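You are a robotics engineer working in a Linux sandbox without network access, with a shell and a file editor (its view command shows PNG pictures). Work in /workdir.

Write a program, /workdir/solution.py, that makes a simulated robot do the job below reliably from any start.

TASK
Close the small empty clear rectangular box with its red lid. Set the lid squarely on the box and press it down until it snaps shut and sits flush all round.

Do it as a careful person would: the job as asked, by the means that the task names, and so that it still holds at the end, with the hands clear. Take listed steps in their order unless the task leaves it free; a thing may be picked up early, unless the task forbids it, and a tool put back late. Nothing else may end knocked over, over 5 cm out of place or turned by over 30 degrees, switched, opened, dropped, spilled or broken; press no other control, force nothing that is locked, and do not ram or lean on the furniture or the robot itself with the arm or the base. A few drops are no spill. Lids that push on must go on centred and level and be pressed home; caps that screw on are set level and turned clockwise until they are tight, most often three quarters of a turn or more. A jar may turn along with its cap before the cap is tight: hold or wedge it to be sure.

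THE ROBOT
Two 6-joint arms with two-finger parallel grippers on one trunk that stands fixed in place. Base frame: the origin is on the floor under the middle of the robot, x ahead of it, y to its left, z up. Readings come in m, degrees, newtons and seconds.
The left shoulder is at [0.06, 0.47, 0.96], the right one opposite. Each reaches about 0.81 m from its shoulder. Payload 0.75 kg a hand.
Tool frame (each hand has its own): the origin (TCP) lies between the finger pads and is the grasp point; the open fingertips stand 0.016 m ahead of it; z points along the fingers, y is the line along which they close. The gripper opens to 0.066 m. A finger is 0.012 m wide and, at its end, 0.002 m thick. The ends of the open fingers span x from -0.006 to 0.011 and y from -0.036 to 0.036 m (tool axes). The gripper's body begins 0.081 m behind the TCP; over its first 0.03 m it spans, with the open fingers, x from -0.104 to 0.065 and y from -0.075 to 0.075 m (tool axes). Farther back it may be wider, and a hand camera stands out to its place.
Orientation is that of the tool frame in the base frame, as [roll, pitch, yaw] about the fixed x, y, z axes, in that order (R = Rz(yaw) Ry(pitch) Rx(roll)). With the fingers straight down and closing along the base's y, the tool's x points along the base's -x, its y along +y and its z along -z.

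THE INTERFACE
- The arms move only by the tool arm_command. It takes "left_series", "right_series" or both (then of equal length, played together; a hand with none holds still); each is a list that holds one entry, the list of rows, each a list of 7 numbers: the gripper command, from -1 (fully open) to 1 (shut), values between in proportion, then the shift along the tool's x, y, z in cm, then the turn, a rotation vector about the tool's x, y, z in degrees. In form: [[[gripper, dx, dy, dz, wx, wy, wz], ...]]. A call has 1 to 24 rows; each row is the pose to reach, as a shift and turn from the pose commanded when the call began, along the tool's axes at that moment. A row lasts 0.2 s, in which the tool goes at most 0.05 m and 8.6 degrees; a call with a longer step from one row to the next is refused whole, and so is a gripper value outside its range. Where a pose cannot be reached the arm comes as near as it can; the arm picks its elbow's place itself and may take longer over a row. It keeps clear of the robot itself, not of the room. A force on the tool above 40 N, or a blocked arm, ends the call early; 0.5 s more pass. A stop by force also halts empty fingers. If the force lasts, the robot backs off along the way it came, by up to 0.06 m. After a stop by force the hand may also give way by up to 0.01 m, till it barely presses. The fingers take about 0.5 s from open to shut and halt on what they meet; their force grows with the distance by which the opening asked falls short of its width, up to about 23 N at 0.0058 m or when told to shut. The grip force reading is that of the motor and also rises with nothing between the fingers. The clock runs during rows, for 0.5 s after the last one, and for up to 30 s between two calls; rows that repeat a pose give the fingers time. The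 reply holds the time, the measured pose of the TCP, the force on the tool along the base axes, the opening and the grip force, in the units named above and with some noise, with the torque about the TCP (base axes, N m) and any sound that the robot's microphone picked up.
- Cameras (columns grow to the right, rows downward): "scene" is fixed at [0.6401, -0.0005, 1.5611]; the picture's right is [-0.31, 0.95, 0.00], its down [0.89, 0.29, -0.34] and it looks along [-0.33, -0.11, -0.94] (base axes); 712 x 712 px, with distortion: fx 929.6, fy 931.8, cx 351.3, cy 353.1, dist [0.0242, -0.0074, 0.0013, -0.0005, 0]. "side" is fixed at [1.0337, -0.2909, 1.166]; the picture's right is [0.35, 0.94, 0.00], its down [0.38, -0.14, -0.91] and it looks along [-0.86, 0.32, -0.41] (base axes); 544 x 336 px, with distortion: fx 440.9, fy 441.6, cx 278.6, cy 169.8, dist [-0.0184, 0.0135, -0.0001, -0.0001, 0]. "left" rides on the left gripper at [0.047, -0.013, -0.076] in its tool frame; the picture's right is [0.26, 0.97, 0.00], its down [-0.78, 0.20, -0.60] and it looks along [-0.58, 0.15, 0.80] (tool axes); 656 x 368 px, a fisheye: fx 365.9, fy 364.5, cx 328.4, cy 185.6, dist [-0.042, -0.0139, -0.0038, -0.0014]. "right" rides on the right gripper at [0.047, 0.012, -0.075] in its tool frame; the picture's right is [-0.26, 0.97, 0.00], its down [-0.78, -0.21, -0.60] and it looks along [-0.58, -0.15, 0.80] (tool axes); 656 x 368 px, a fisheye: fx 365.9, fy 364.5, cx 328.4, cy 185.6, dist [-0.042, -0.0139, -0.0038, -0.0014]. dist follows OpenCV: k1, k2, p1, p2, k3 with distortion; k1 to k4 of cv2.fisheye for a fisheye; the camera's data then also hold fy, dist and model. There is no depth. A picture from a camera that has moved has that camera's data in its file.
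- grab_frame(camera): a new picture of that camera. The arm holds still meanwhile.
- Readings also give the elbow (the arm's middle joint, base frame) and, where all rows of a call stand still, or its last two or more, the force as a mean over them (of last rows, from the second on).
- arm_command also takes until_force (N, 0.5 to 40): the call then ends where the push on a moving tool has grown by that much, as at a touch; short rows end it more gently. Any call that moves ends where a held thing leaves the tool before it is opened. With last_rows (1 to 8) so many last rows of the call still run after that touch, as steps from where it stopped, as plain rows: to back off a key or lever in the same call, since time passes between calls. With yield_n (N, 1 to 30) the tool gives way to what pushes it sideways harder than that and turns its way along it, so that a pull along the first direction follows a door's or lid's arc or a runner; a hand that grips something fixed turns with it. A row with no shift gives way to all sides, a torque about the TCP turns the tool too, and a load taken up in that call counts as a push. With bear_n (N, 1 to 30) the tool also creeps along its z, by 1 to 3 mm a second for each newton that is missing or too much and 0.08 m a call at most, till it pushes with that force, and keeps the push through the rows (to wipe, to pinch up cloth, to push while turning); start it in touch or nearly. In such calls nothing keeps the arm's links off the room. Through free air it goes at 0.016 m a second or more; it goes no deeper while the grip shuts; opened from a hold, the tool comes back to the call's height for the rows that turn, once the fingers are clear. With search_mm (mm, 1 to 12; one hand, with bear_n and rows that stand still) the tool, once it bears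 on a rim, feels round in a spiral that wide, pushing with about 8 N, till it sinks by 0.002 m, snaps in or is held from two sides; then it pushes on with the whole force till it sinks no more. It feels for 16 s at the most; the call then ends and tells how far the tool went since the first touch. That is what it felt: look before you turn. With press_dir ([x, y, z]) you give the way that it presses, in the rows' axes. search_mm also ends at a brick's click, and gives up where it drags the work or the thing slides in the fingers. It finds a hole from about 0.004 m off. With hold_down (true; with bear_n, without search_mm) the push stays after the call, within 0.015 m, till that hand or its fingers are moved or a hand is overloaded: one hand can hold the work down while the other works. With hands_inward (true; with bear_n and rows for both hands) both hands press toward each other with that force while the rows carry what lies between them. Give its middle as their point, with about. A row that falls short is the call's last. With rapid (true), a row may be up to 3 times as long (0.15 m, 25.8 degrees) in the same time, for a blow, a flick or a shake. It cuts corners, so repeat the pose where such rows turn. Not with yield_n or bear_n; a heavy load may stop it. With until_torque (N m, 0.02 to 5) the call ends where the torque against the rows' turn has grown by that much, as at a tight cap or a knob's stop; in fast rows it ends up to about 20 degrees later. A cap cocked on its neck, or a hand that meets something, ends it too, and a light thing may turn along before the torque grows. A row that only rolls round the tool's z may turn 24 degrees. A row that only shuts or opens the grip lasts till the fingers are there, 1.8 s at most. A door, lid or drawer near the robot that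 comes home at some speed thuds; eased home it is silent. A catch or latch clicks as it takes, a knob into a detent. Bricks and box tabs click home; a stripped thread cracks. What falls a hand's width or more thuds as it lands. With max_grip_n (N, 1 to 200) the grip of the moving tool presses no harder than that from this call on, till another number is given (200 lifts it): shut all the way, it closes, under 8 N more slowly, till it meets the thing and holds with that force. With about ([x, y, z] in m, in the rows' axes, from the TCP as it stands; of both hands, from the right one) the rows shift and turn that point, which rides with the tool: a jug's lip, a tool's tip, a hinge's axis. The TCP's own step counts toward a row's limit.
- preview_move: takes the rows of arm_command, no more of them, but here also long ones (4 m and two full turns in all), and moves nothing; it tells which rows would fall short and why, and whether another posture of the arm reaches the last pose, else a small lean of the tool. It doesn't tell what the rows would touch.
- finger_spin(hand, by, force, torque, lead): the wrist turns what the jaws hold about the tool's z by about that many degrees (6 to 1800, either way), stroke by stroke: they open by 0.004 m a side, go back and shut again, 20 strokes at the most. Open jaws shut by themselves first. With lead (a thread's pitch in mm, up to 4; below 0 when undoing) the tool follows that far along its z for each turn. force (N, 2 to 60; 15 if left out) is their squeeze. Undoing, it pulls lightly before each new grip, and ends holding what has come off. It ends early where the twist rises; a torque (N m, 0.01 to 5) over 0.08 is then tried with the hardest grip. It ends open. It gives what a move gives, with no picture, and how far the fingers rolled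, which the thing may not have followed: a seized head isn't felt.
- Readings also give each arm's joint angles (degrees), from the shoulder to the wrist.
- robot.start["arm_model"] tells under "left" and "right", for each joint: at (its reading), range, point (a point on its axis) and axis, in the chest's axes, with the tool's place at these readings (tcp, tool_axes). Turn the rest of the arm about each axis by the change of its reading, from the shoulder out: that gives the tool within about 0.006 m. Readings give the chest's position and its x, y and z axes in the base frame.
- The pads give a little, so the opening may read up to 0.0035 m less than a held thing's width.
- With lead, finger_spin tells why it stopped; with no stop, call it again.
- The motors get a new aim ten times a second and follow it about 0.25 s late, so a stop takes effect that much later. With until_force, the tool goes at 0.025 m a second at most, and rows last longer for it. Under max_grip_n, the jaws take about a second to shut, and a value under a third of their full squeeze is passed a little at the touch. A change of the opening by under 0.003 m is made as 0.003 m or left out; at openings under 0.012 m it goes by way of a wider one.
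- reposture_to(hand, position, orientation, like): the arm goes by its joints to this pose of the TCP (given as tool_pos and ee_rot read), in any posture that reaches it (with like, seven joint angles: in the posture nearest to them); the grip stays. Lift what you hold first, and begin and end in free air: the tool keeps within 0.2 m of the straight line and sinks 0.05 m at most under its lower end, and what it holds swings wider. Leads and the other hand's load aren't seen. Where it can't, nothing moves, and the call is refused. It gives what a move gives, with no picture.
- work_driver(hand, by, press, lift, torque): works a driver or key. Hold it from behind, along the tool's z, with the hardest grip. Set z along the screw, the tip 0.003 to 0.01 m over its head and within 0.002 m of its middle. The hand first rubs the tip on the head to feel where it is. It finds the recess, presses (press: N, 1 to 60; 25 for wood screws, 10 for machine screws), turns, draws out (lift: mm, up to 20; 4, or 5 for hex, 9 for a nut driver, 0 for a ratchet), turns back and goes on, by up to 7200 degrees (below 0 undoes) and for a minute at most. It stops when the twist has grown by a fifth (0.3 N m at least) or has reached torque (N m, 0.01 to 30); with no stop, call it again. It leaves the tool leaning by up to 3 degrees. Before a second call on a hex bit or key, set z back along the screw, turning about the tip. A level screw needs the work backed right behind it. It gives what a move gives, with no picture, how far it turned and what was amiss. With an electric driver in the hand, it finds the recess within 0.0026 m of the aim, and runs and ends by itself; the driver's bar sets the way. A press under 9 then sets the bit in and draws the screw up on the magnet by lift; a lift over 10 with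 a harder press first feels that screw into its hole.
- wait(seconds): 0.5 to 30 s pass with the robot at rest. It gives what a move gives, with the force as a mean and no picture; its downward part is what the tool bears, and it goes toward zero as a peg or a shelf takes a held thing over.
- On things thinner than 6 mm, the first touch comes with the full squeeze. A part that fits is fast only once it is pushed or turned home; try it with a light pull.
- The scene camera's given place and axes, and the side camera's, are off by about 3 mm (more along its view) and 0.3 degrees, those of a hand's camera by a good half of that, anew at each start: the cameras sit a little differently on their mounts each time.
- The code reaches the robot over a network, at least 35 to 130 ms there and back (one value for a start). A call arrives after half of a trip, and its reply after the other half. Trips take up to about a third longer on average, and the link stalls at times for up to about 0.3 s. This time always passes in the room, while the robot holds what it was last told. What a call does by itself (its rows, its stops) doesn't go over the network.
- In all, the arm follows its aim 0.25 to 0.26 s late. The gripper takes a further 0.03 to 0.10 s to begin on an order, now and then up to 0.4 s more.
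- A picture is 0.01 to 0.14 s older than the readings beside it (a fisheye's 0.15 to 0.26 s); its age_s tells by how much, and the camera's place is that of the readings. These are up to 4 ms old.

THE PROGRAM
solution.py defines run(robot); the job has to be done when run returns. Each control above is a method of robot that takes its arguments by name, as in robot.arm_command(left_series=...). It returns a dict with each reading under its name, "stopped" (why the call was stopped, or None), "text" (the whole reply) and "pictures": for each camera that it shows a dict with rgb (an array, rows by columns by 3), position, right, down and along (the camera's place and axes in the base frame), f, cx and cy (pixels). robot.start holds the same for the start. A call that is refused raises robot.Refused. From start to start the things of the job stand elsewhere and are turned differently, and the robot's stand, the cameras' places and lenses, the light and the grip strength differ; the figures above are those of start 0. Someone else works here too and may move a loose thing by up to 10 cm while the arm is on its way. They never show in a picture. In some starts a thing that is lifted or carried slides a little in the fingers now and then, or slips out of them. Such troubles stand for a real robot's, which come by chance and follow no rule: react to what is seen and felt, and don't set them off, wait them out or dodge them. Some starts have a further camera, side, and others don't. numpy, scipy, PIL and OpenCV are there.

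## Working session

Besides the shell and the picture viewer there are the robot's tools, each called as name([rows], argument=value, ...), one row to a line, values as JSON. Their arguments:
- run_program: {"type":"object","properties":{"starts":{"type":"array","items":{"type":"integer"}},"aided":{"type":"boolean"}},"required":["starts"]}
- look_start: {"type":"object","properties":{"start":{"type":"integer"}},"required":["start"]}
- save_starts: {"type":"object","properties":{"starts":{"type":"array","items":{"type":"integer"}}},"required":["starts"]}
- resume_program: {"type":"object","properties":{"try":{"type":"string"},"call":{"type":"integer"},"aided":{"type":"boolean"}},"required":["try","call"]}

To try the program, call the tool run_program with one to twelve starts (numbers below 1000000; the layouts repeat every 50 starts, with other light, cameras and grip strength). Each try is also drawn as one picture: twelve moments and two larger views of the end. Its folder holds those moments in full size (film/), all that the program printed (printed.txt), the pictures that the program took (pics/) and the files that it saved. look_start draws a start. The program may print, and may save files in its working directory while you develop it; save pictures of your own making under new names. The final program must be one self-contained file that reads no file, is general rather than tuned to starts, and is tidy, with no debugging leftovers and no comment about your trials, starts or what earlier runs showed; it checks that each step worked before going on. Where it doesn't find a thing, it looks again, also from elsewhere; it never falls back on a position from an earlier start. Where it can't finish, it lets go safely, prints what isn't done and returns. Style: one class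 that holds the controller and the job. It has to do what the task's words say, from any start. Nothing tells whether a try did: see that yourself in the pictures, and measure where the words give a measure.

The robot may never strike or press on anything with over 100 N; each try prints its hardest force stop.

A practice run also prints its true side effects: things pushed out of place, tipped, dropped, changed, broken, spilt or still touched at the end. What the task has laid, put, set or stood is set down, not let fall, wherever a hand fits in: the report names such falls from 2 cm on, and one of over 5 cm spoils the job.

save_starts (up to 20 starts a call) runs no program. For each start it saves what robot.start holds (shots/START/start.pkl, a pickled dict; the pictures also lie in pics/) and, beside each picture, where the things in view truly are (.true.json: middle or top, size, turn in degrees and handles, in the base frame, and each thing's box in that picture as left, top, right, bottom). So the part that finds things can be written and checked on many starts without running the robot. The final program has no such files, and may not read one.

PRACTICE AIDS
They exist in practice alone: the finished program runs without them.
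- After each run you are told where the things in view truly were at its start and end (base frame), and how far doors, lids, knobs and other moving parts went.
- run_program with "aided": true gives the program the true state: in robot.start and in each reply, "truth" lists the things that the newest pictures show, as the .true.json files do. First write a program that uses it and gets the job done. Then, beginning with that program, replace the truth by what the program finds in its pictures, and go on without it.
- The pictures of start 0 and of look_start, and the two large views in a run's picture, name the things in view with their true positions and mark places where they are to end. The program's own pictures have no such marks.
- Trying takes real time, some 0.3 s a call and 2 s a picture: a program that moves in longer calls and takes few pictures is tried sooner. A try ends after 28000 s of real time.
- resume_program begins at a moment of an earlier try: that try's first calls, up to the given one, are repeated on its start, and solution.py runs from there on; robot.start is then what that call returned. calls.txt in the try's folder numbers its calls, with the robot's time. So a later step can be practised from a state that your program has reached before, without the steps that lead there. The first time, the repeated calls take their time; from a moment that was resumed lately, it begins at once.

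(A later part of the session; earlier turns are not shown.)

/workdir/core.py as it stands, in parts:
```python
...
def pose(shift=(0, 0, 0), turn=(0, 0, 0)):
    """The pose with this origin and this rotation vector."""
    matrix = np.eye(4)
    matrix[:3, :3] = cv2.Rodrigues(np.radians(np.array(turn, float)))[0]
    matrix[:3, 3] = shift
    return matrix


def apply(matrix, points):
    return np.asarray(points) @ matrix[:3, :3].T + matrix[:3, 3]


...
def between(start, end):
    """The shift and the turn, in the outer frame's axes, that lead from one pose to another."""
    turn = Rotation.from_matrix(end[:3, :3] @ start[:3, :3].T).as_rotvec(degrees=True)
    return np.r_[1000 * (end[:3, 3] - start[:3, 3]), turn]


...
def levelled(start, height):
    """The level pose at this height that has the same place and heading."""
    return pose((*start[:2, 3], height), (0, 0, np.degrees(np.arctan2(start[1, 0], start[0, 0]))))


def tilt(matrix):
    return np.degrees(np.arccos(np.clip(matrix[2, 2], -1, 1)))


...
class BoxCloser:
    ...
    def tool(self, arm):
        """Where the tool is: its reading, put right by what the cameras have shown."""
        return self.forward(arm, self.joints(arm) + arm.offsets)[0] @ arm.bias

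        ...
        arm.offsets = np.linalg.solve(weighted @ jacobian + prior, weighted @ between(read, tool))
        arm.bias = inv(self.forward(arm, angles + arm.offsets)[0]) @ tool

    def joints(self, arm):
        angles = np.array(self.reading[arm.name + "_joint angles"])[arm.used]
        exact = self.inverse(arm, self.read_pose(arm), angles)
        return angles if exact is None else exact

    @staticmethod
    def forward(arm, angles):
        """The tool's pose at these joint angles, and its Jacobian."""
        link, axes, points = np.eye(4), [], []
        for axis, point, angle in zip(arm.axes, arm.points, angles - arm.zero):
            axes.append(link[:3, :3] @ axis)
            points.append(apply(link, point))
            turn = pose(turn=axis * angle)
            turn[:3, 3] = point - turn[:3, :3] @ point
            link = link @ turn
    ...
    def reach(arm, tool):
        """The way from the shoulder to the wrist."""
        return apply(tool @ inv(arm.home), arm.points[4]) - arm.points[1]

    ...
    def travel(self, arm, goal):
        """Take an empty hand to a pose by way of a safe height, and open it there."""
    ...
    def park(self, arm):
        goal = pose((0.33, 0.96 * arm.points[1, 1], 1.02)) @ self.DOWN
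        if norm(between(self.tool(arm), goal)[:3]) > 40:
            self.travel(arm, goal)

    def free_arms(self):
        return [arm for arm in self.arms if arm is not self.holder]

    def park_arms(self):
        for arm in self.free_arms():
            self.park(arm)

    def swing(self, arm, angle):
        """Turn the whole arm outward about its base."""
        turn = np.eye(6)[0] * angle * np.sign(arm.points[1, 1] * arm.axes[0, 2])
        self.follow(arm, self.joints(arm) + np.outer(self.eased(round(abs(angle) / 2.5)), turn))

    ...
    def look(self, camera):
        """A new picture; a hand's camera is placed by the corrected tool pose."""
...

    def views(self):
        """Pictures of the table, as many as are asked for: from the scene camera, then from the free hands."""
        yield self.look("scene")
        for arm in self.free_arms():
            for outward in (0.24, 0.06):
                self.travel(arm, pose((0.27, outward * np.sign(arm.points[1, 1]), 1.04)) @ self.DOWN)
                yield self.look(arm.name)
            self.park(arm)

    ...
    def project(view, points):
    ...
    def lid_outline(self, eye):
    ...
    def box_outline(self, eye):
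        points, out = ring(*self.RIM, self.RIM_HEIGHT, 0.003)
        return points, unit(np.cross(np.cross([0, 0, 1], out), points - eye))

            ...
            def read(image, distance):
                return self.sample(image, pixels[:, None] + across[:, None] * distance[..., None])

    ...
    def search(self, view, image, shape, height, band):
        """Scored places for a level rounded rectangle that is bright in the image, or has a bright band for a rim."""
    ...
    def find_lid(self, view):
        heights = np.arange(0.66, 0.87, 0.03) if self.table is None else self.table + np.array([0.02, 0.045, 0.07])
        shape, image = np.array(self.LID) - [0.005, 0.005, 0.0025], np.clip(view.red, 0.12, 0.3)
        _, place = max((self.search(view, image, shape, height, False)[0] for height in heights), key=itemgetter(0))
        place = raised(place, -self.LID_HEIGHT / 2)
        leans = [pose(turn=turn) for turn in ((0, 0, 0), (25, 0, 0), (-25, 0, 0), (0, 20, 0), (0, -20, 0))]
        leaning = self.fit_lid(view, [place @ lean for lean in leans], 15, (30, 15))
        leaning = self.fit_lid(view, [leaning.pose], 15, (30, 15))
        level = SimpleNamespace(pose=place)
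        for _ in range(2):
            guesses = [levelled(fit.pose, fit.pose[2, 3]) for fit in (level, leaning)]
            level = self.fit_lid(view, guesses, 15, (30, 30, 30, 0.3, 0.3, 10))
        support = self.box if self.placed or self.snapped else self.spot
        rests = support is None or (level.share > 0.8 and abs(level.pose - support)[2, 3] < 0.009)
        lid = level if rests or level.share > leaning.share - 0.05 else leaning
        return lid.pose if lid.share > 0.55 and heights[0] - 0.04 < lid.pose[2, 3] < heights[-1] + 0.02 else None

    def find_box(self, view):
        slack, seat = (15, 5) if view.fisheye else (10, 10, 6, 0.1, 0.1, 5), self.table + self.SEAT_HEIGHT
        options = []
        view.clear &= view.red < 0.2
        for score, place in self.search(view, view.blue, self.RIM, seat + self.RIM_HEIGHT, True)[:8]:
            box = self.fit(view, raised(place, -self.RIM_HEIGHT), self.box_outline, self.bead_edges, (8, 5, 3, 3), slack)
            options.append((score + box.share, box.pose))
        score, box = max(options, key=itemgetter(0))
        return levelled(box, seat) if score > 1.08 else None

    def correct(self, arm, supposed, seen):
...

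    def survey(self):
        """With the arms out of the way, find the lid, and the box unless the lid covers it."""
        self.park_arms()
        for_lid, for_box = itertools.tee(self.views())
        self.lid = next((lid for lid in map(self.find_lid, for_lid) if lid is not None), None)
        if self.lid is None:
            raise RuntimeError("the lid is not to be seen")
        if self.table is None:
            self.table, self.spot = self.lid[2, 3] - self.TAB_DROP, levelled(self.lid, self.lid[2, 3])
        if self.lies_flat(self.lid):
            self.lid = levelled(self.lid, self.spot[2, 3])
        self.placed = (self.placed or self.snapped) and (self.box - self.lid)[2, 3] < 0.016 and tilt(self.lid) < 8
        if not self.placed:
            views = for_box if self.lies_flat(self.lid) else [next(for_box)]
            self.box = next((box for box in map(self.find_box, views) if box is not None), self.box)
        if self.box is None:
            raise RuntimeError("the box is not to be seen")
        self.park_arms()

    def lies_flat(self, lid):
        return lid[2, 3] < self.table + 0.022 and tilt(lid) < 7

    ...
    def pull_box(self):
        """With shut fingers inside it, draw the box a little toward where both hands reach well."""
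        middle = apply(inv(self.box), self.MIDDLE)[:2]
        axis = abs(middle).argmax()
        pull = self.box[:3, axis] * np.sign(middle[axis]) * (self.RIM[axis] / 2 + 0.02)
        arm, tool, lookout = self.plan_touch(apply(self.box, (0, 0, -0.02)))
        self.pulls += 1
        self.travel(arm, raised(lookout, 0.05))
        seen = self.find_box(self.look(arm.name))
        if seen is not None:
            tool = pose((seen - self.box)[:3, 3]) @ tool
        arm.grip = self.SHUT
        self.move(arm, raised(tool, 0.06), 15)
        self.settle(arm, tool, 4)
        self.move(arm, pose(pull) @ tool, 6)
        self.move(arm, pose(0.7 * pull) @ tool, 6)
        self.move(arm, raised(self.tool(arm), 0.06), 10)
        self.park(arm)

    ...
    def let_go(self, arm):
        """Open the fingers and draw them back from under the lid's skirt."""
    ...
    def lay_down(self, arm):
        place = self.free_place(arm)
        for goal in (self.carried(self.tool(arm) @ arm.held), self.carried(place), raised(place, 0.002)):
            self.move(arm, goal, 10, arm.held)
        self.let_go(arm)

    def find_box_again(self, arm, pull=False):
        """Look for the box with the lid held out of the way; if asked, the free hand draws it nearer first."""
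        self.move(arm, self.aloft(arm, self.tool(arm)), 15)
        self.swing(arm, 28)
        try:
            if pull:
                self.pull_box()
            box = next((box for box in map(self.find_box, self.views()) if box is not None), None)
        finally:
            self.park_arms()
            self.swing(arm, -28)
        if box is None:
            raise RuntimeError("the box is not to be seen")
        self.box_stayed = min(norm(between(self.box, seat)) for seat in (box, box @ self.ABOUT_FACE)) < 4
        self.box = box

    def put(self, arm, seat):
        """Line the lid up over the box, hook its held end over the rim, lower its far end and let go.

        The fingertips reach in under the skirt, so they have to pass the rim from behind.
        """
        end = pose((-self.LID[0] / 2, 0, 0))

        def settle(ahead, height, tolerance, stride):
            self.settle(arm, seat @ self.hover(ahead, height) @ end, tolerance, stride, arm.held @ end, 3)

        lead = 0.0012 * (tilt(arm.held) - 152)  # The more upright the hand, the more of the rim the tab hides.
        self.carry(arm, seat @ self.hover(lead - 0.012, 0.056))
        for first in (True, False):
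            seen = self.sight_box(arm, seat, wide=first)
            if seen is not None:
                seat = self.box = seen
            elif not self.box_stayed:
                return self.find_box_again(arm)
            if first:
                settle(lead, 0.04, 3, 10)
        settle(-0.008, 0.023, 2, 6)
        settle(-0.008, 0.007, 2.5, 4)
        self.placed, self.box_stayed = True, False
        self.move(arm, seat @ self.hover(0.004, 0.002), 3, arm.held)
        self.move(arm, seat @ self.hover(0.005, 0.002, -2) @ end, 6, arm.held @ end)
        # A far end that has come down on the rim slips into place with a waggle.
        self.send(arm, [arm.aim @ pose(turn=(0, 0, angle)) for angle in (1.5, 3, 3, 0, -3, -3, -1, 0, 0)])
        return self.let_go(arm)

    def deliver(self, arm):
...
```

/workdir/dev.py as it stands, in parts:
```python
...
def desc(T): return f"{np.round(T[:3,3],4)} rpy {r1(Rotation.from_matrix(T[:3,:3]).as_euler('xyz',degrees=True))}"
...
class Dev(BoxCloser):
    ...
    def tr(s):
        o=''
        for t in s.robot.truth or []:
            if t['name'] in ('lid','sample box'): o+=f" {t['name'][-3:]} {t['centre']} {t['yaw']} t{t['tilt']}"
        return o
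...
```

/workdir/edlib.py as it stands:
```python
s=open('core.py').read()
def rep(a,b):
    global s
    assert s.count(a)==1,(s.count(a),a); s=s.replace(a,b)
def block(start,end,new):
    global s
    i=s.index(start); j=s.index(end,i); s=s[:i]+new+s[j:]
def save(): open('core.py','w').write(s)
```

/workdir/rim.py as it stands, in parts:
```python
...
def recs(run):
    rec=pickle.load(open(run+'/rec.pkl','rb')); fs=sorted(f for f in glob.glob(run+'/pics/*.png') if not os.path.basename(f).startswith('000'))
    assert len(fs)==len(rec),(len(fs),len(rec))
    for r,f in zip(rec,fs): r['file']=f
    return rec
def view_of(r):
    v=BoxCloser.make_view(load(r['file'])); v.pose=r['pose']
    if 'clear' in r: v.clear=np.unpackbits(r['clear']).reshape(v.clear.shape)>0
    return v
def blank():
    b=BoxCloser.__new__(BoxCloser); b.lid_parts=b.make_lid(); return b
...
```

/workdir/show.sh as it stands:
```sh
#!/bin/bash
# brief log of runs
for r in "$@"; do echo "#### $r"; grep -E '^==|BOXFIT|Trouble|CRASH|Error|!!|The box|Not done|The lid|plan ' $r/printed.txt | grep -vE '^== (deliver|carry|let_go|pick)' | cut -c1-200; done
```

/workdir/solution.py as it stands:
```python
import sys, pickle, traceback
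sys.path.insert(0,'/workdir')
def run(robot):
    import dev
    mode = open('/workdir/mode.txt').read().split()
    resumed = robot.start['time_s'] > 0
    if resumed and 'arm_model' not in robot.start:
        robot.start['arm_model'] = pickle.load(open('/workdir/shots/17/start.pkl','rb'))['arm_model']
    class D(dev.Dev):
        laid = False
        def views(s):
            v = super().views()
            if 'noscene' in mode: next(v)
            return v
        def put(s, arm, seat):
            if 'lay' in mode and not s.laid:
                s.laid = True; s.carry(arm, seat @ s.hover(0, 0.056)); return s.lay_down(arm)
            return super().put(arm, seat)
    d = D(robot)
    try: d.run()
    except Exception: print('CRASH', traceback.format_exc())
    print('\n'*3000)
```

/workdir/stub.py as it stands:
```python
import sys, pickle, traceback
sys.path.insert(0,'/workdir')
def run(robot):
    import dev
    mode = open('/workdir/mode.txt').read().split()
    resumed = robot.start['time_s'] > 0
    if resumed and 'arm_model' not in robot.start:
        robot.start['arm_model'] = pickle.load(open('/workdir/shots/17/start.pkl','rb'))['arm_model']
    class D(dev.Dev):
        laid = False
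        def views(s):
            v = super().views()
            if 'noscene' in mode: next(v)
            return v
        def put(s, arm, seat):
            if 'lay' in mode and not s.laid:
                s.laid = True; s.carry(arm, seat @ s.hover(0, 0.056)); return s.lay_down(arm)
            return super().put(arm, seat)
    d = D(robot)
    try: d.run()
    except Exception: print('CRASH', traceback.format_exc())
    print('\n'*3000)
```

```bash
cd /workdir && ./show.sh runs/029_start250 runs/029_start262 runs/029_start269 | cut -c1-190; ./show.sh runs/029_start255 | cut -c1-170 | head -70
```

```text
#### runs/029_start250
== survey call 0 t 0.0
  plan 3.2 right [ 0.5969 -0.172   0.7217] rpy [ 0.   0.  46.1] 22 1.5 s
== take call 8 t 18.6 right [ 0.5969 -0.172   0.7217] rpy [ 0.   0.  46.1] 22 0.0 0.003
== hand_over call 25 t 42.2 right [0.45   0.     0.8363] rpy [ 0.  0. 80.] left 22
== take call 36 t 57.9 left [ 0.4517 -0.0003  0.8384] rpy [   0.3    0.1 -100.2] 22 0.001 0.0015
== put call 56 t 87.4 left [ 0.5093 -0.035   0.7663] rpy [  0.    0.  -62.3]
  BOXFIT left wide share 0.59 d [ 0.1  6.9 19.3  0.3 -0.2  0.6] rel [-2.5 -2.8 50.2 -0.5 -9.8 -0.8] true [-15.4  -7.6  59.5] yaw 1.0 tilt 10
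== find_box_again call 63 t 95.1 left
== put call 73 t 114.9 left [ 0.5125 -0.0341  0.7663] rpy [  0.    0.  -62.4]
  BOXFIT left wide share 0.67 d [ 7.2 -2.1 10.4 -0.3 -0.8  0.3] rel [-12.9  -5.3  51.2  -1.4  -8.9  -0.1] true [-15.3  -5.5  61.5] yaw 1.0 tilt 10
  BOXFIT left near share 0.61 d [-0.2  0.8  1.7 -0.8 -0.2  0.2] rel [ 7.2 -0.6 50.2  0.1 -8.1 -0.3] true [ 3.1 -0.5 54.5] yaw 1.0 tilt 10
== survey call 89 t 138.9
== press call 97 t 156.7
   !! 110 heard: snap
== survey call 111 t 180.1
The box is shut.
#### runs/029_start262
== survey call 0 t 0.0
  plan 0.7 right [ 0.5327 -0.1068  0.7245] rpy [ 0.   0.  44.7] 18 0.1 s
== take call 6 t 15.2 right [ 0.5327 -0.1068  0.7245] rpy [ 0.   0.  44.7] 18 0.0 0.003
== put call 21 t 35.1 right [0.3716 0.0542 0.7665] rpy [  0.    0.  102.7]
  BOXFIT right wide share 0.96 d [ 3.6 -6.   7.5 -1.3 -0.  -0.2] rel [  1.6   2.9  57.   -0.6 -11.9   0.4] true [ 3.6  2.3 63.5] yaw 1.0 tilt 10
  BOXFIT right near share 0.92 d [ 0.1 -1.4  1.1  0.5 -0.1  0.1] rel [10.3  0.5 50.2  0.9 -8.9  0.2] true [ 9.4  1.  51.5] yaw 1.0 tilt 9
== survey call 40 t 65.7
== press call 46 t 79.8
   !! 56 heard: snap
== survey call 57 t 98.0
The box is shut.
#### runs/029_start269
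== survey call 0 t 0.0
  plan 6.1 right [ 0.5545 -0.1314  0.713 ] rpy [ 0.   0.  48.3] 22 4.0 s
== take call 13 t 29.1 right [ 0.5545 -0.1314  0.713 ] rpy [ 0.   0.  48.3] 22 0.0 0.003
== hand_over call 29 t 54.2 right [0.4701 0.1052 0.834 ] rpy [  0. -10.  80.] left 22
== take call 39 t 69.3 left [0.4713 0.1038 0.8329] rpy [   0.2    9.7 -100.2] 22 0.001 0.0015
== put call 59 t 100.2 left [0.4607 0.1307 0.764 ] rpy [  0.    0.  -27.5]
  BOXFIT left wide share 0.82 d [  5.5 -10.1   0.6   2.4   0.6   1.4] rel [-19.8  10.4  68.   -4.  -13.2  -1.2] true [-15.1  10.4  67.5] yaw 2.0 tilt 10
  BOXFIT left near share 0.82 d [ 0.5 -0.8  3.  -1.5 -1.  -1.4] rel [ 8.4  0.7 48.8  1.9 -7.   1.2] true [ 7.6  2.8 51.5] yaw 4.0 tilt 9
== survey call 78 t 133.4
  plan 2.8 left [0.4242 0.1577 0.7508] rpy [-2.5 19.  66. ] 14 0.4 s
== take call 84 t 146.4 left [0.4242 0.1577 0.7508] rpy [-2.5 19.  66. ] 14 0.001 0.002
Trouble: the lid is not where it was
== recover call 90 t 157.2
== survey call 92 t 164.7
  plan 3.0 left [0.4348 0.188  0.7241] rpy [  -1.7  -16.1 -113.8] 14 0.5 s
== take call 96 t 172.2 left [0.4348 0.188  0.7241] rpy [  -1.7  -16.1 -113.8] 14 -0.0006925137254828462 0.002
   !! 99 stopped in row 6 (left hand): the force on the tool passed its limit at 54 N (the readings are from after the stop); the commanded pose is now the measured one
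Trouble: the left arm was stopped: stopped in row 6 (left hand): the force on the tool passed its limit at 54 N (the readings are from after the stop); the commanded pose is now the measured
== recover call 99 t 180.8
== survey call 102 t 188.9
  plan 17.3 left [0.4377 0.198  0.7166] rpy [ 2.6 15.1 66.8] 22 0.1 s
== take call 106 t 196.4 left [0.4377 0.198  0.7166] rpy [ 2.6 15.1 66.8] 22 0.001 0.002
Trouble: the lid is not where it was
== recover call 113 t 208.9
== survey call 116 t 217.3
  plan 16.9 left [0.4377 0.1979 0.7163] rpy [ 2.5 15.4 66.6] 22 0.1 s
== take call 120 t 224.8 left [0.4377 0.1979 0.7163] rpy [ 2.5 15.4 66.6] 22 0.001 0.002
Trouble: the lid is not where it was
== recover call 127 t 237.3
== survey call 130 t 245.7
  plan 14.0 left [0.4367 0.1952 0.7193] rpy [ 2.5 15.4 66.8] 10 0.1 s
== take call 134 t 253.2 left [0.4367 0.1952 0.7193] rpy [ 2.5 15.4 66.8] 10 0.001 0.002
Trouble: the lid is not where it was
== recover call 137 t 260.9
== survey call 139 t 268.6
  plan 17.8 left [0.4383 0.1999 0.7149] rpy [ 2.7 15.2 66.9] 10 0.1 s
== take call 143 t 275.9 left [0.4383 0.1999 0.7149] rpy [ 2.7 15.2 66.9] 10 0.001 0.002
Trouble: the lid is not where it was
== recover call 152 t 291.9
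== survey call 155 t 300.9
  plan 17.5 left [0.4364 0.1804 0.7192] rpy [-6.2 17.1 67.8] 14 0.1 s
== take call 159 t 308.4 left [0.4364 0.1804 0.7192] rpy [-6.2 17.1 67.8] 14 0.001 0.002
Trouble: the lid is not where it was
== recover call 170 t 326.2
== survey call 175 t 338.8
  plan 2.8 left [0.4217 0.1476 0.7397] rpy [-1.2 13.8 65.4] 14 1.9 s
== take call 179 t 346.2 left [0.4217 0.1476 0.7397] rpy [-1.2 13.8 65.4] 14 0.001 0.002
Trouble: the lid is not where it was
== recover call 186 t 360.1
== survey call 189 t 368.5
  plan 2.6 left [0.4272 0.1621 0.727 ] rpy [-1.9 12.5 65.3] 26 0.1 s
== take call 193 t 376.0 left [0.4272 0.1621 0.727 ] rpy [-1.9 12.5 65.3] 26 0.001 0.002
Trouble: the lid is not where it was
== recover call 197 t 384.8
== survey call 200 t 393.8
  plan 2.7 left [0.4275 0.1618 0.7275] rpy [-2.9 12.8 65.4] 26 0.1 s
== take call 204 t 401.3 left [0.4275 0.1618 0.7275] rpy [-2.9 12.8 65.4] 26 0.001 0.002
Trouble: the lid is not where it was
== recover call 211 t 413.5
== survey call 214 t 422.3
  plan 2.9 left [0.4287 0.1652 0.7242] rpy [-1.3 12.1 65.4] 18 0.1 s
== take call 218 t 429.8 left [0.4287 0.1652 0.7242] rpy [-1.3 12.1 65.4] 18 0.001 0.002
Trouble: the lid is not where it was
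== recover call 244 t 469.1
Not done: the lid has not snapped onto the box.
#### runs/029_start255
== survey call 0 t 0.0
  plan 6.4 right [ 0.4666 -0.1294  0.701 ] rpy [ 0.   0.  44.4] 14 2.9 s
== take call 6 t 14.8 right [ 0.4666 -0.1294  0.701 ] rpy [ 0.   0.  44.4] 14 0.0 0.003
Trouble: the lid is not where it was
== recover call 9 t 22.8
== survey call 11 t 27.9
  plan 3.7 right [ 0.4683 -0.1297  0.701 ] rpy [ 0.   0.  44.4] 14 0.1 s
== take call 17 t 39.3 right [ 0.4683 -0.1297  0.701 ] rpy [ 0.   0.  44.4] 14 0.0 0.003
Trouble: the lid is not where it was
== recover call 20 t 44.4
== survey call 22 t 49.7
  plan 6.4 right [ 0.4668 -0.1294  0.701 ] rpy [ 0.   0.  44.4] 14 2.8 s
== take call 26 t 57.1 right [ 0.4668 -0.1294  0.701 ] rpy [ 0.   0.  44.4] 14 0.0 0.003
== hand_over call 44 t 84.5 right [ 0.4272 -0.0678  0.831 ] rpy [  0. -10. 120.] left 22
== take call 53 t 100.2 left [ 0.426  -0.0685  0.8309] rpy [ -0.3   9.9 -60. ] 22 0.001 0.0015
== put call 72 t 131.4 left [0.3749 0.0047 0.761 ] rpy [  0.    0.  -32.7]
  BOXFIT left wide share 0.44 d [-0.6 -8.   0.1 -0.1  1.   0.4] rel [-11.5   5.   69.7   0.6 -10.7  -0.7] true [-41.2  16.5  56.5] yaw -1.0 tilt 10
== find_box_again call 79 t 139.5 left
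== put call 87 t 156.1 left [ 0.371  -0.0065  0.761 ] rpy [  0.    0.  -32.4]
  BOXFIT left wide share 0.40 d [ 5.5 -1.3 -0.8 -1.2 -0.4 -0.4] rel [-10.5  -0.8  71.9   1.2  -9.    0.7] true [-39.    7.   59.5] yaw -1.0 tilt 10
== find_box_again call 94 t 162.9 left
== put call 102 t 179.5 left [ 0.3719 -0.0054  0.761 ] rpy [  0.   0. -32.]
  BOXFIT left wide share 0.39 d [-8.4  9.9 16.7 -0.3 -0.2 -0.6] rel [  7.2  -5.3  55.8   0.  -10.1   0.5] true [-37.9   5.4  60.5] yaw -1.0 tilt 10
  BOXFIT left near share 0.33 d [ 5.8 -2.5 -3.5 -0.9  0.4  0.6] rel [  0.5  -3.   60.2   0.9 -10.2  -0.7] true [-25.3   6.8  44.5] yaw -1.0 tilt 10
== survey call 120 t 207.4
== press call 126 t 220.7
   !! 147 stopped in row 6 (right hand): the force on the tool passed its limit at 46 N (the readings are from after the stop); the commanded pose is now the measured one
Trouble: the right arm was stopped: stopped in row 6 (right hand): the force on the tool passed its limit at 46 N (the readings are from after the stop); the commanded po
== recover call 147 t 256.1
== survey call 149 t 263.0
  plan 1.1 left [0.3654 0.0409 0.7466] rpy [ -0.1  -0.  -30.5] 18 0.1 s
== take call 153 t 270.5 left [0.3654 0.0409 0.7466] rpy [ -0.1  -0.  -30.5] 18 0.001 0.002
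== put call 170 t 294.8 left [0.3596 0.0207 0.761 ] rpy [  0.    0.  -31.5]
  BOXFIT left wide share 0.21 d [-11.8  17.2  -9.6   3.1   6.5  -7.7] rel [  8.4  -8.3  83.2   1.6 -17.    7.9] true [-78.5   4.3  56.5] yaw -4.0 tilt 13
== find_box_again call 177 t 301.5 left
== put call 185 t 318.0 left [ 0.3864 -0.0122  0.761 ] rpy [  0.    0.  -28.6]
  BOXFIT left wide share 0.41 d [ 5.7  3.8  0.9  0.3  0.2 -0.5] rel [ -4.7  -5.7  69.5  -0.2 -10.5   0.5] true [-31.6   5.3  56.5] yaw -1.0 tilt 14
== find_box_again call 192 t 324.9 left
== put call 200 t 341.5 left [ 0.3855 -0.0132  0.761 ] rpy [  0.    0.  -28.5]
  BOXFIT left wide share 0.49 d [  4.8 -14.  -19.3  -0.5   0.4  -0.6] rel [-14.3   8.4  90.3   0.9 -10.1   0.5] true [-33.7   3.   55.5] yaw -1.0 tilt 13
  BOXFIT left near share 0.26 d [ 2.6  8.1 -2.9  0.8 -0.8 -1.4] rel [13.2 -5.  56.5 -0.8 -9.7  1.5] true [-20.5   5.5  38.5] yaw -1.0 tilt 13
== survey call 218 t 369.3
== press call 224 t 382.9
   !! 239 stopped in row 6 (left hand): the force on the tool passed its limit at 40 N (the readings are from after the stop); the commanded pose is now the measured one
Trouble: the left arm was stopped: stopped in row 6 (left hand): the force on the tool passed its limit at 40 N (the readings are from after the stop); the commanded pose
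== recover call 239 t 408.8
== survey call 241 t 415.6
  plan 15.2 left [0.3832 0.0153 0.7482] rpy [ -0.   -0.1 -29. ] 26 0.1 s
== take call 245 t 422.9 left [0.3832 0.0153 0.7482] rpy [ -0.   -0.1 -29. ] 26 0.001 0.002
== put call 261 t 446.0 left [0.3793 0.0186 0.761 ] rpy [  0.    0.  -28.1]
  BOXFIT left wide share 0.49 d [  8.4 -11.1   7.4   3.3  -3.1  -1.8] rel [-23.8  12.   63.9  -3.9  -8.7   2.4] true [-100.    31.1   55.5] yaw 1.0 tilt 14
== find_box_again call 268 t 452.3 left
== put call 278 t 472.5 left [ 0.4052 -0.0481  0.761 ] rpy [  0.    0.  -29.7]
  BOXFIT left wide share 0.54 d [ -1.3   1.5 -18.5  -0.    1.7  -1.7] rel [-11.7  -3.7  88.6   1.  -11.4   1.3] true [-40.3 -16.4  58.5] yaw -1.0 tilt 15
== find_box_again call 285 t 480.0 left
== put call 295 t 500.3 left [ 0.4048 -0.0477  0.761 ] rpy [  0.    0.  -29.8]
  BOXFIT left wide share 0.51 d [  4.6   0.5 -20.4  -0.2   1.   -1.3] rel [-15.8  -2.7  89.1   0.6 -10.8   1.2] true [-41.1 -13.2  55.5] yaw -1.0 tilt 15
  BOXFIT left near share 0.29 d [-2.1 -1.9 -2.9  0.2 -0.4 -0.2] rel [-0.4  4.2 55.7 -0.3 -9.4  0.6] true [-31.9 -12.7  38.5] yaw 0.0 tilt 14
== survey call 313 t 528.9
== press call 319 t 542.7
   !! 340 stopped in row 7 (right hand): the force on the tool passed its limit at 43 N (the readings are from after the stop); the commanded pose is now the measured one
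Trouble: the right arm was stopped: stopped in row 7 (right hand): the force on the tool passed its limit at 43 N (the readings are from after the stop); the commanded po
== recover call 340 t 578.1
== survey call 342 t 584.7
  plan 0.5 left [0.397  0.0074 0.7393] rpy [ -0.   -0.2 -30.4] 22 0.1 s
== take call 346 t 592.0 left [0.397  0.0074 0.7393] rpy [ -0.   -0.2 -30.4] 22 0.0001195735243634255 0.002
== put call 364 t 617.5 left [ 0.3889 -0.016   0.761 ] rpy [  0.    0.  -28.2]
  BOXFIT left wide share 0.26 d [ 8.9  2.9 14.4  2.1 -1.1 -0.7] rel [-12.3  -2.9  55.7  -1.9 -10.5   1.1] true [-97.2  12.5  56.5] yaw 0.0 tilt 14
== find_box_again call 371 t 624.1 left
```

View /workdir/runs/029_start255/film.png

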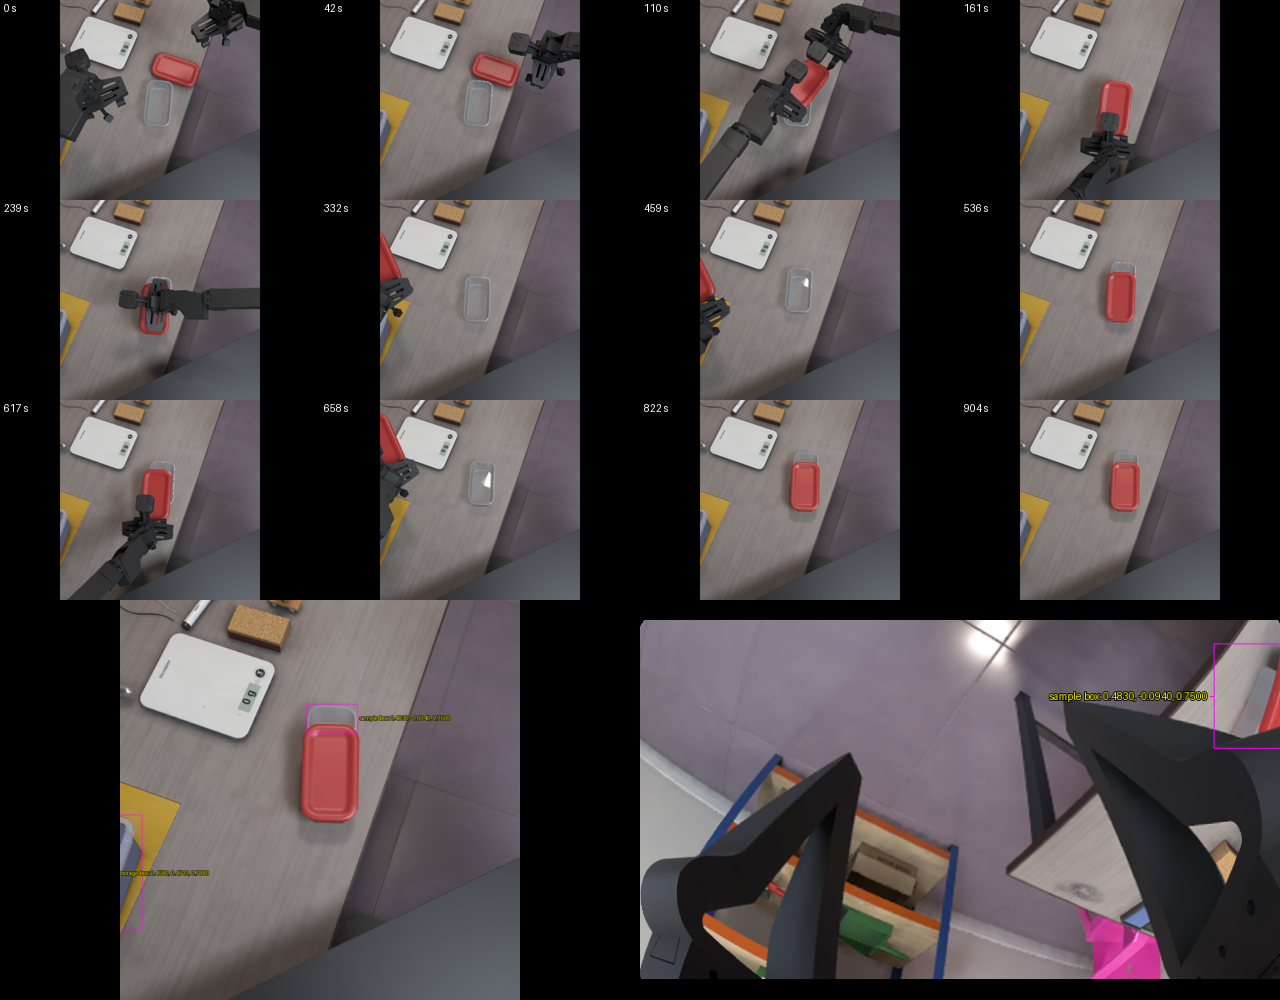

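```bash
cd /workdir && cat > ol2.py <<'EOF'
from rim import *
import sys
b=blank(); o=[]
for a in sys.argv[1:]:
    run,ns=a.split(':'); ns=[int(x) for x in ns.split(',')]
    for r in recs('runs/'+run):
        if r['n'] in ns:
            v=view_of(r); im=np.clip(v.rgb[...,::-1],0,255).astype(np.uint8).copy()
            t={t['name']:t for t in r['truth'] or []}
            for f in r['fits'][-1:]:
                for p in b.project(v,apply(f[2],b.lid_outline(apply(inv(f[2]),v.pose[:3,3]))[0])): cv2.circle(im,tuple(p.astype(int)),1,(0,255,0),-1)
            if 'sample box' in t:
                B=pose([*t['sample box']['centre'][:2],0.772],[0,0,t['sample box']['yaw']])
                for p in b.project(v,apply(B,b.box_outline(np.array([0,0,1.]))[0])): cv2.circle(im,tuple(p.astype(int)),1,(255,0,0),-1)
            cv2.putText(im,f"{run[9:]} {r['n']} {r['cam']}",(5,20),0,0.6,(0,255,255),2); o.append(im)
cv2.imwrite('v/a.png',np.vstack([np.hstack(o[i:i+2]) for i in range(0,len(o)-1,2)]))
EOF
for r in 255 269; do python3 - <<EOF
from rim import *
print([(r['n'],r['cam']) for r in recs('runs/029_start$r') if 'views' in r['stage'] and r['cam']!='scene'][:12])
EOF
done; grep -m12 -E 'lid (right|left)|^  box' runs/029_start269/printed.txt | cut -c1-200;  python3 ol2.py 029_start255:5,84 029_start269:5,7,82,11
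```

```text
[(5, 'right'), (14, 'right'), (16, 'right'), (25, 'right'), (84, 'right'), (99, 'right'), (125, 'right'), (152, 'right'), (182, 'right'), (197, 'right'), (223, 'right'), (244, 'right')]
[(5, 'right'), (7, 'right'), (10, 'left'), (12, 'left'), (83, 'right'), (95, 'right'), (105, 'right'), (119, 'right'), (133, 'right'), (142, 'right'), (158, 'right'), (178, 'right')]
  [5] lid right share 0.87 [ 0.55   -0.1321  0.7187] rpy [ 2.   1.2 47.6] d [ 20.    5.9 -22.8   0.5   2.3  -0.4]  box [0.465, 0.116, 0.75] 150.0 t0 lid [0.566, -0.141, 0.738] -135.0 t0
  [5] lid right share 0.87 [ 0.5514 -0.132   0.7168] rpy [ 1.3  1.1 47.6] d [ 1.5  0.1 -2.  -0.5 -0.6  0.1]  box [0.465, 0.116, 0.75] 150.0 t0 lid [0.566, -0.141, 0.738] -135.0 t0
  [5] lid right share 0.88 [ 0.5541 -0.1314  0.7135] rpy [ 0.   0.1 48.4] d [ 24.1   6.6 -28.   -0.    0.1   0.4]  box [0.465, 0.116, 0.75] 150.0 t0 lid [0.566, -0.141, 0.738] -135.0 t0
  [5] lid right share 0.88 [ 0.5545 -0.1314  0.713 ] rpy [ 0.   0.1 48.3] d [ 0.4 -0.  -0.5 -0.1  0.1 -0. ]  box [0.465, 0.116, 0.75] 150.0 t0 lid [0.566, -0.141, 0.738] -135.0 t0
  box None
  box None
  box None
  box [0.4607 0.1307 0.755 ] rpy [  0.    0.  152.5]
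  [16] lid right share 1.00 [ 0.5646 -0.1414  0.727 ] rpy [ 0.5  1.  46.5] d [ 10.1 -10.   13.9  -0.4   1.   -1.8]  box [0.465, 0.116, 0.75] 150.0 t0 lid [0.566, -0.141, 0.738] -135.0 t0
  [18] lid right share 0.99 [ 0.5544 -0.1325  0.7223] rpy [ 0.1 -0.4 48.3] d [-0.  -1.   0.3  0.4 -0.3  0. ]  box [0.465, 0.116, 0.75] 150.0 t0 lid [0.566, -0.141, 0.738] -135.0 t0
  [22] lid right share 0.97 [ 0.5545 -0.1322  0.7221] rpy [-0.   0.2 48.2] d [ 0.  -0.8  0.2 -0.2  0.1 -0.1]  box [0.465, 0.116, 0.75] 150.0 t0 lid [0.566, -0.141, 0.738] -135.0 t0
  [27] lid right share 0.84 [ 0.5562 -0.1251  0.7229] rpy [ 0.5 -0.9 49.9] d [-1.1  2.3  0.5  1.  -0.2  1.7]  box [0.465, 0.116, 0.75] 150.0 t0 lid [0.567, -0.136, 0.739] -134.0 t0
```

```bash
cd /workdir && python3 ol2.py 029_start255:5,84 029_start269:5,7,10,12,83,95
```

```text
(no output)
```

View /workdir/v/a.png

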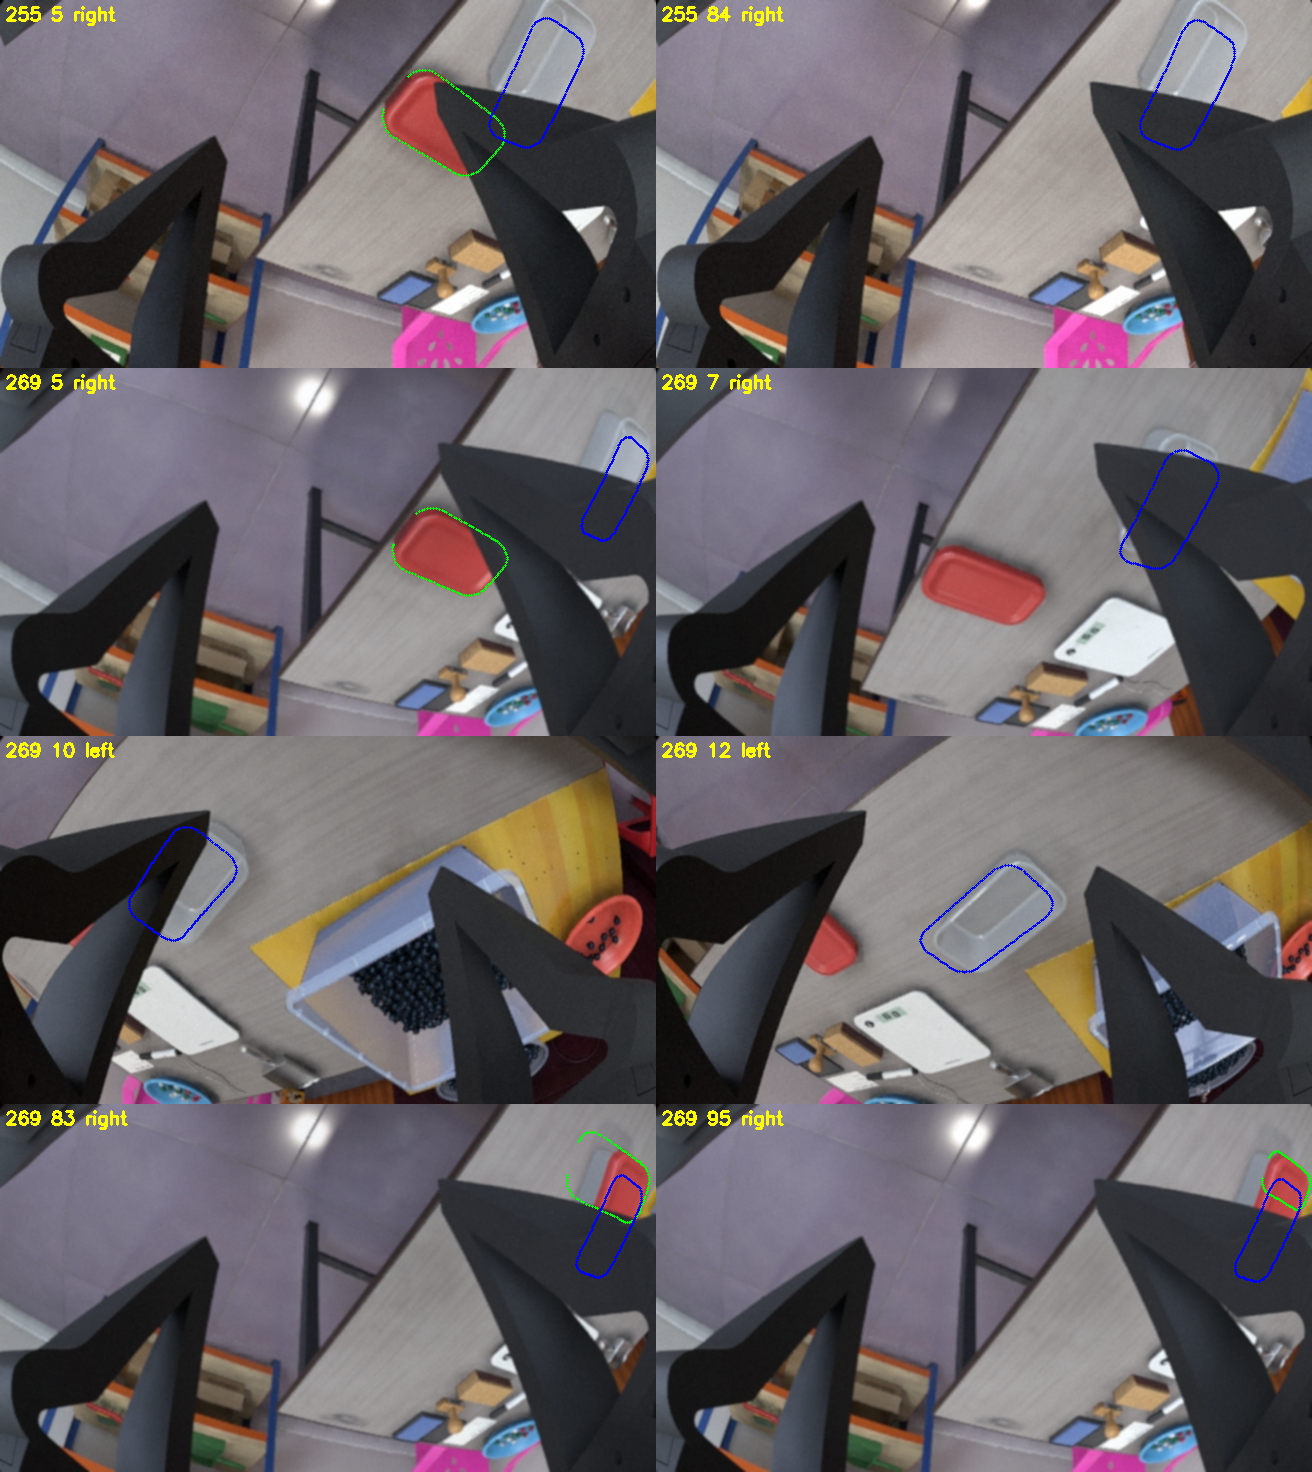

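```bash
cd /workdir && cp core.py core_v7.py && cat > ed17.py <<'EOF'
from edlib import *
block("    def views(self):","    @staticmethod\n    def make_view","")
rep('''        lid = level if rests or level.share > leaning.share - 0.05 else leaning
''','''        lid = level if not view.fisheye and (rests or level.share > leaning.share - 0.05) else leaning
''')
rep('''        return levelled(box, seat) if score > 1.08 else None
''','''        return box if score > 1.08 else None
''')
rep('''        slack, seat = (15, 5) if view.fisheye else (10, 10, 6, 0.1, 0.1, 5), self.table + self.SEAT_HEIGHT
        options = []
        view.clear &= view.red < 0.2
        for score, place in self.search(view, view.blue, self.RIM, seat + self.RIM_HEIGHT, True)[:8]:
''','''        slack, options = (15, 5) if view.fisheye else (10, 10, 6, 0.1, 0.1, 5), []
        view.clear &= view.red < 0.2
        for score, place in self.search(view, view.blue, self.RIM, self.table + self.SEAT_HEIGHT + self.RIM_HEIGHT, True)[:8]:
''')
block("    def survey(self):","    def lies_flat(self, lid):",'''    def scout(self, finder):
        """Look for a thing with the free hands: from high above first, then from close by."""
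        for arm in self.free_arms():
            found = None
            for outward in (0.06, 0.24):
                with suppress(RuntimeError):
                    self.travel(arm, pose((0.27, outward * np.sign(arm.points[1, 1]), 1.04)) @ self.DOWN)
                    view = self.look(arm.name)
                    rough = finder(view)
                    if rough is not None:
                        self.travel(arm, pose(rough[:3, 3] - apply(view.pose, (0, 0, 0.28))) @ self.tool(arm))
                        view = self.look(arm.name)
                        found = finder(view)
                if found is not None:
                    break
            wrist = self.reach(arm, self.tool(arm)) + arm.points[1]
            self.park(arm)
            if found is not None:  # A small lean is the wrist's, not the thing's.
                turn = between(found, levelled(found, 0))[3:] * (tilt(found) < 8)
                return pose(wrist, turn) @ pose(-wrist) @ found
        return None

    def locate_box(self, view, insist):
        """Take the box's place from the scene camera's picture; returns whether it is in there."""
        box = in_view = self.find_box(view)
        if box is None and insist:
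            box = self.scout(self.find_box)
        if box is not None:
            self.box = levelled(box, self.table + self.SEAT_HEIGHT)
        elif insist:
            raise RuntimeError("the box is not to be seen")
        return in_view is not None

    def survey(self):
        """With the arms out of the way, find the lid, and the box unless the lid covers it."""
        self.park_arms()
        view = self.look("scene")
        self.lid = self.find_lid(view)
        if self.lid is None:
            self.lid = self.scout(self.find_lid)
        if self.lid is None:
            raise RuntimeError("the lid is not to be seen")
        if self.table is None:
            self.table, self.spot = self.lid[2, 3] - self.TAB_DROP, levelled(self.lid, self.lid[2, 3])
        if self.lies_flat(self.lid):
            self.lid = levelled(self.lid, self.spot[2, 3])
        self.placed = (self.placed or self.snapped) and (self.box - self.lid)[2, 3] < 0.016 and tilt(self.lid) < 8
        if not self.placed:
            self.locate_box(view, insist=self.box is None or self.lies_flat(self.lid))

''')
rep('''            tool = pose((seen - self.box)[:3, 3]) @ tool''','''            tool = pose((*(seen - self.box)[:2, 3], 0)) @ tool''')
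block("        self.swing(arm, 28)\n","    def put(self, arm, seat):",'''        self.swing(arm, 28)
        before = self.box
        try:
            if pull:
                self.pull_box()
            in_view = self.locate_box(self.look("scene"), insist=True)
        finally:
            self.park_arms()
            self.swing(arm, -28)
        self.box_stayed = in_view and min(norm(between(self.box, seat)) for seat in (before, before @ self.ABOUT_FACE)) < 4

''')
rep('''                return self.find_box_again(arm)
''','''                self.find_box_again(arm)
                raise RuntimeError("the rim was not seen below the lid")
''')
rep("        return self.let_go(arm)\n","        self.let_go(arm)\n")
save()
EOF
python3 ed17.py && python3 - <<'EOF'
s=open('/workdir/stub.py').read()
a=s.index("        def views(s):"); b=s.index("        def put(")
s=s[:a]+'''        def find_lid(s, view):
            return None if 'nolid' in mode and not view.fisheye else super().find_lid(view)
        def find_box(s, view):
            return None if 'nobox' in mode and not view.fisheye else super().find_box(view)
        def scout(s, finder):
            f = super().scout(finder); print('== SCOUT', finder.__name__, None if f is None else dev.desc(f), s.tr()); return f
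'''+s[b:]
open('/workdir/stub.py','w').write(s)
EOF
cp stub.py solution.py; echo nolid nobox > mode.txt; python3 -c "import dev"; grep -n "box_stayed" core.py
```

```text
101:        self.placed = self.snapped = self.box_stayed = False
786:        if score(seen) < (0.55 if self.box_stayed else 0.72 if wide else 0.65):
902:        self.box_stayed = in_view and min(norm(between(self.box, seat)) for seat in (before, before @ self.ABOUT_FACE)) < 4
920:            elif not self.box_stayed:
927:        self.placed, self.box_stayed = True, False
```

run_program(starts=[255,269,250,263], aided=true)

```text
start 255: the program ran to its end; ended at 387 s after 224 calls; force stops 0; side effects: none; picture: runs/030_start255/film.png
truly, at the start (base frame, m): sample box middle [0.396, -0.027, 0.75], turned -31.0 degrees; lid middle [0.495, -0.141, 0.738], turned -135.0 degrees; kitchen scale tare button middle [0.692, -0.043, 0.739], slid to -0.0 (shut 0.0, open 0.002); storage box middle [0.458, 0.451, 0.788], turned -129.0 degrees; kitchen scale middle [0.714, 0.057, 0.729], turned -45.0 degrees; sanding block middle [0.788, -0.081, 0.735], turned -133.0 degrees; rubber stamp middle [0.827, -0.156, 0.759], turned -135.0 degrees
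truly, at the end (base frame, m): sample box middle [0.403, -0.03, 0.75], turned -26.0 degrees; storage box middle [0.458, 0.451, 0.788], turned -129.0 degrees; plastic dish middle [0.364, 0.759, 0.739], turned -135.0 degrees; cord lock without plunger middle [0.363, 0.776, 0.73], turned -95.0 degrees
truly, parts that move: kitchen scale tare button slides from 0 (shut) to 2 (open) mm: -0 at the start, -0 to -0 on the way, -0 at the end; burred cord lock plunger slides from 0 (shut) to 3 (open) mm: -0 at the start, -0 to -0 on the way, -0 at the end; black cord lock plunger slides from 0 (shut) to 3 (open) mm: -0 at the start, -0 to -0 on the way, -0 at the end

start 269: the program ran to its end; ended at 244 s after 135 calls; force stops 0; side effects: none; picture: runs/030_start269/film.png
truly, at the start (base frame, m): sample box middle [0.465, 0.116, 0.75], turned 150.0 degrees; storage box middle [0.529, 0.451, 0.788], turned -129.0 degrees; lid middle [0.566, -0.141, 0.738], turned -135.0 degrees
truly, at the end (base frame, m): sample box middle [0.474, 0.115, 0.75], turned 151.0 degrees; storage box middle [0.529, 0.451, 0.788], turned -129.0 degrees; cord lock middle [0.485, 0.732, 0.73], turned -53.0 degrees; lid middle [0.474, 0.115, 0.779], turned -29.0 degrees; plastic dish middle [0.434, 0.759, 0.739], turned -135.0 degrees; burred cord lock middle [0.458, 0.755, 0.73], turned -87.0 degrees; black cord lock plunger middle [0.391, 0.779, 0.73], slid to -0.0 (shut 0.0, open 0.003); cord lock middle [0.491, 0.748, 0.73], turned -173.0 degrees
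truly, parts that move: kitchen scale tare button slides from 0 (shut) to 2 (open) mm: -0 at the start, -0 to -0 on the way, -0 at the end; black cord lock plunger slides from 0 (shut) to 3 (open) mm: -0 at the start, -0 to -0 on the way, -0 at the end

start 250: the program ran to its end; ended at 506 s after 299 calls; force stops 0; side effects: none; picture: runs/030_start250/film.png
truly, at the start (base frame, m): sample box middle [0.519, -0.037, 0.75], turned -63.0 degrees; lid middle [0.601, -0.177, 0.738], turned -135.0 degrees
truly, at the end (base frame, m): sample box middle [0.523, -0.041, 0.75], turned -63.0 degrees; storage box middle [0.564, 0.416, 0.788], turned -129.0 degrees; plastic dish middle [0.47, 0.724, 0.739], turned -135.0 degrees
truly, parts that move: kitchen scale tare button slides from 0 (shut) to 2 (open) mm: -0 at the start, -0 to -0 on the way, -0 at the end

start 263: the program ran to its end; ended at 160 s after 88 calls; force stops 0; side effects: none; picture: runs/030_start263/film.png
truly, at the start (base frame, m): sample box middle [0.395, 0.042, 0.75], turned -139.0 degrees; lid middle [0.53, -0.106, 0.738], turned -135.0 degrees; kitchen scale tare button middle [0.728, -0.008, 0.739], slid to -0.0 (shut 0.0, open 0.002)
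truly, at the end (base frame, m): sample box middle [0.402, 0.045, 0.75], turned -138.0 degrees; storage box middle [0.494, 0.486, 0.788], turned -129.0 degrees
truly, parts that move: kitchen scale tare button slides from 0 (shut) to 2 (open) mm: -0 at the start, -0 to -0 on the way, -0 at the end
```

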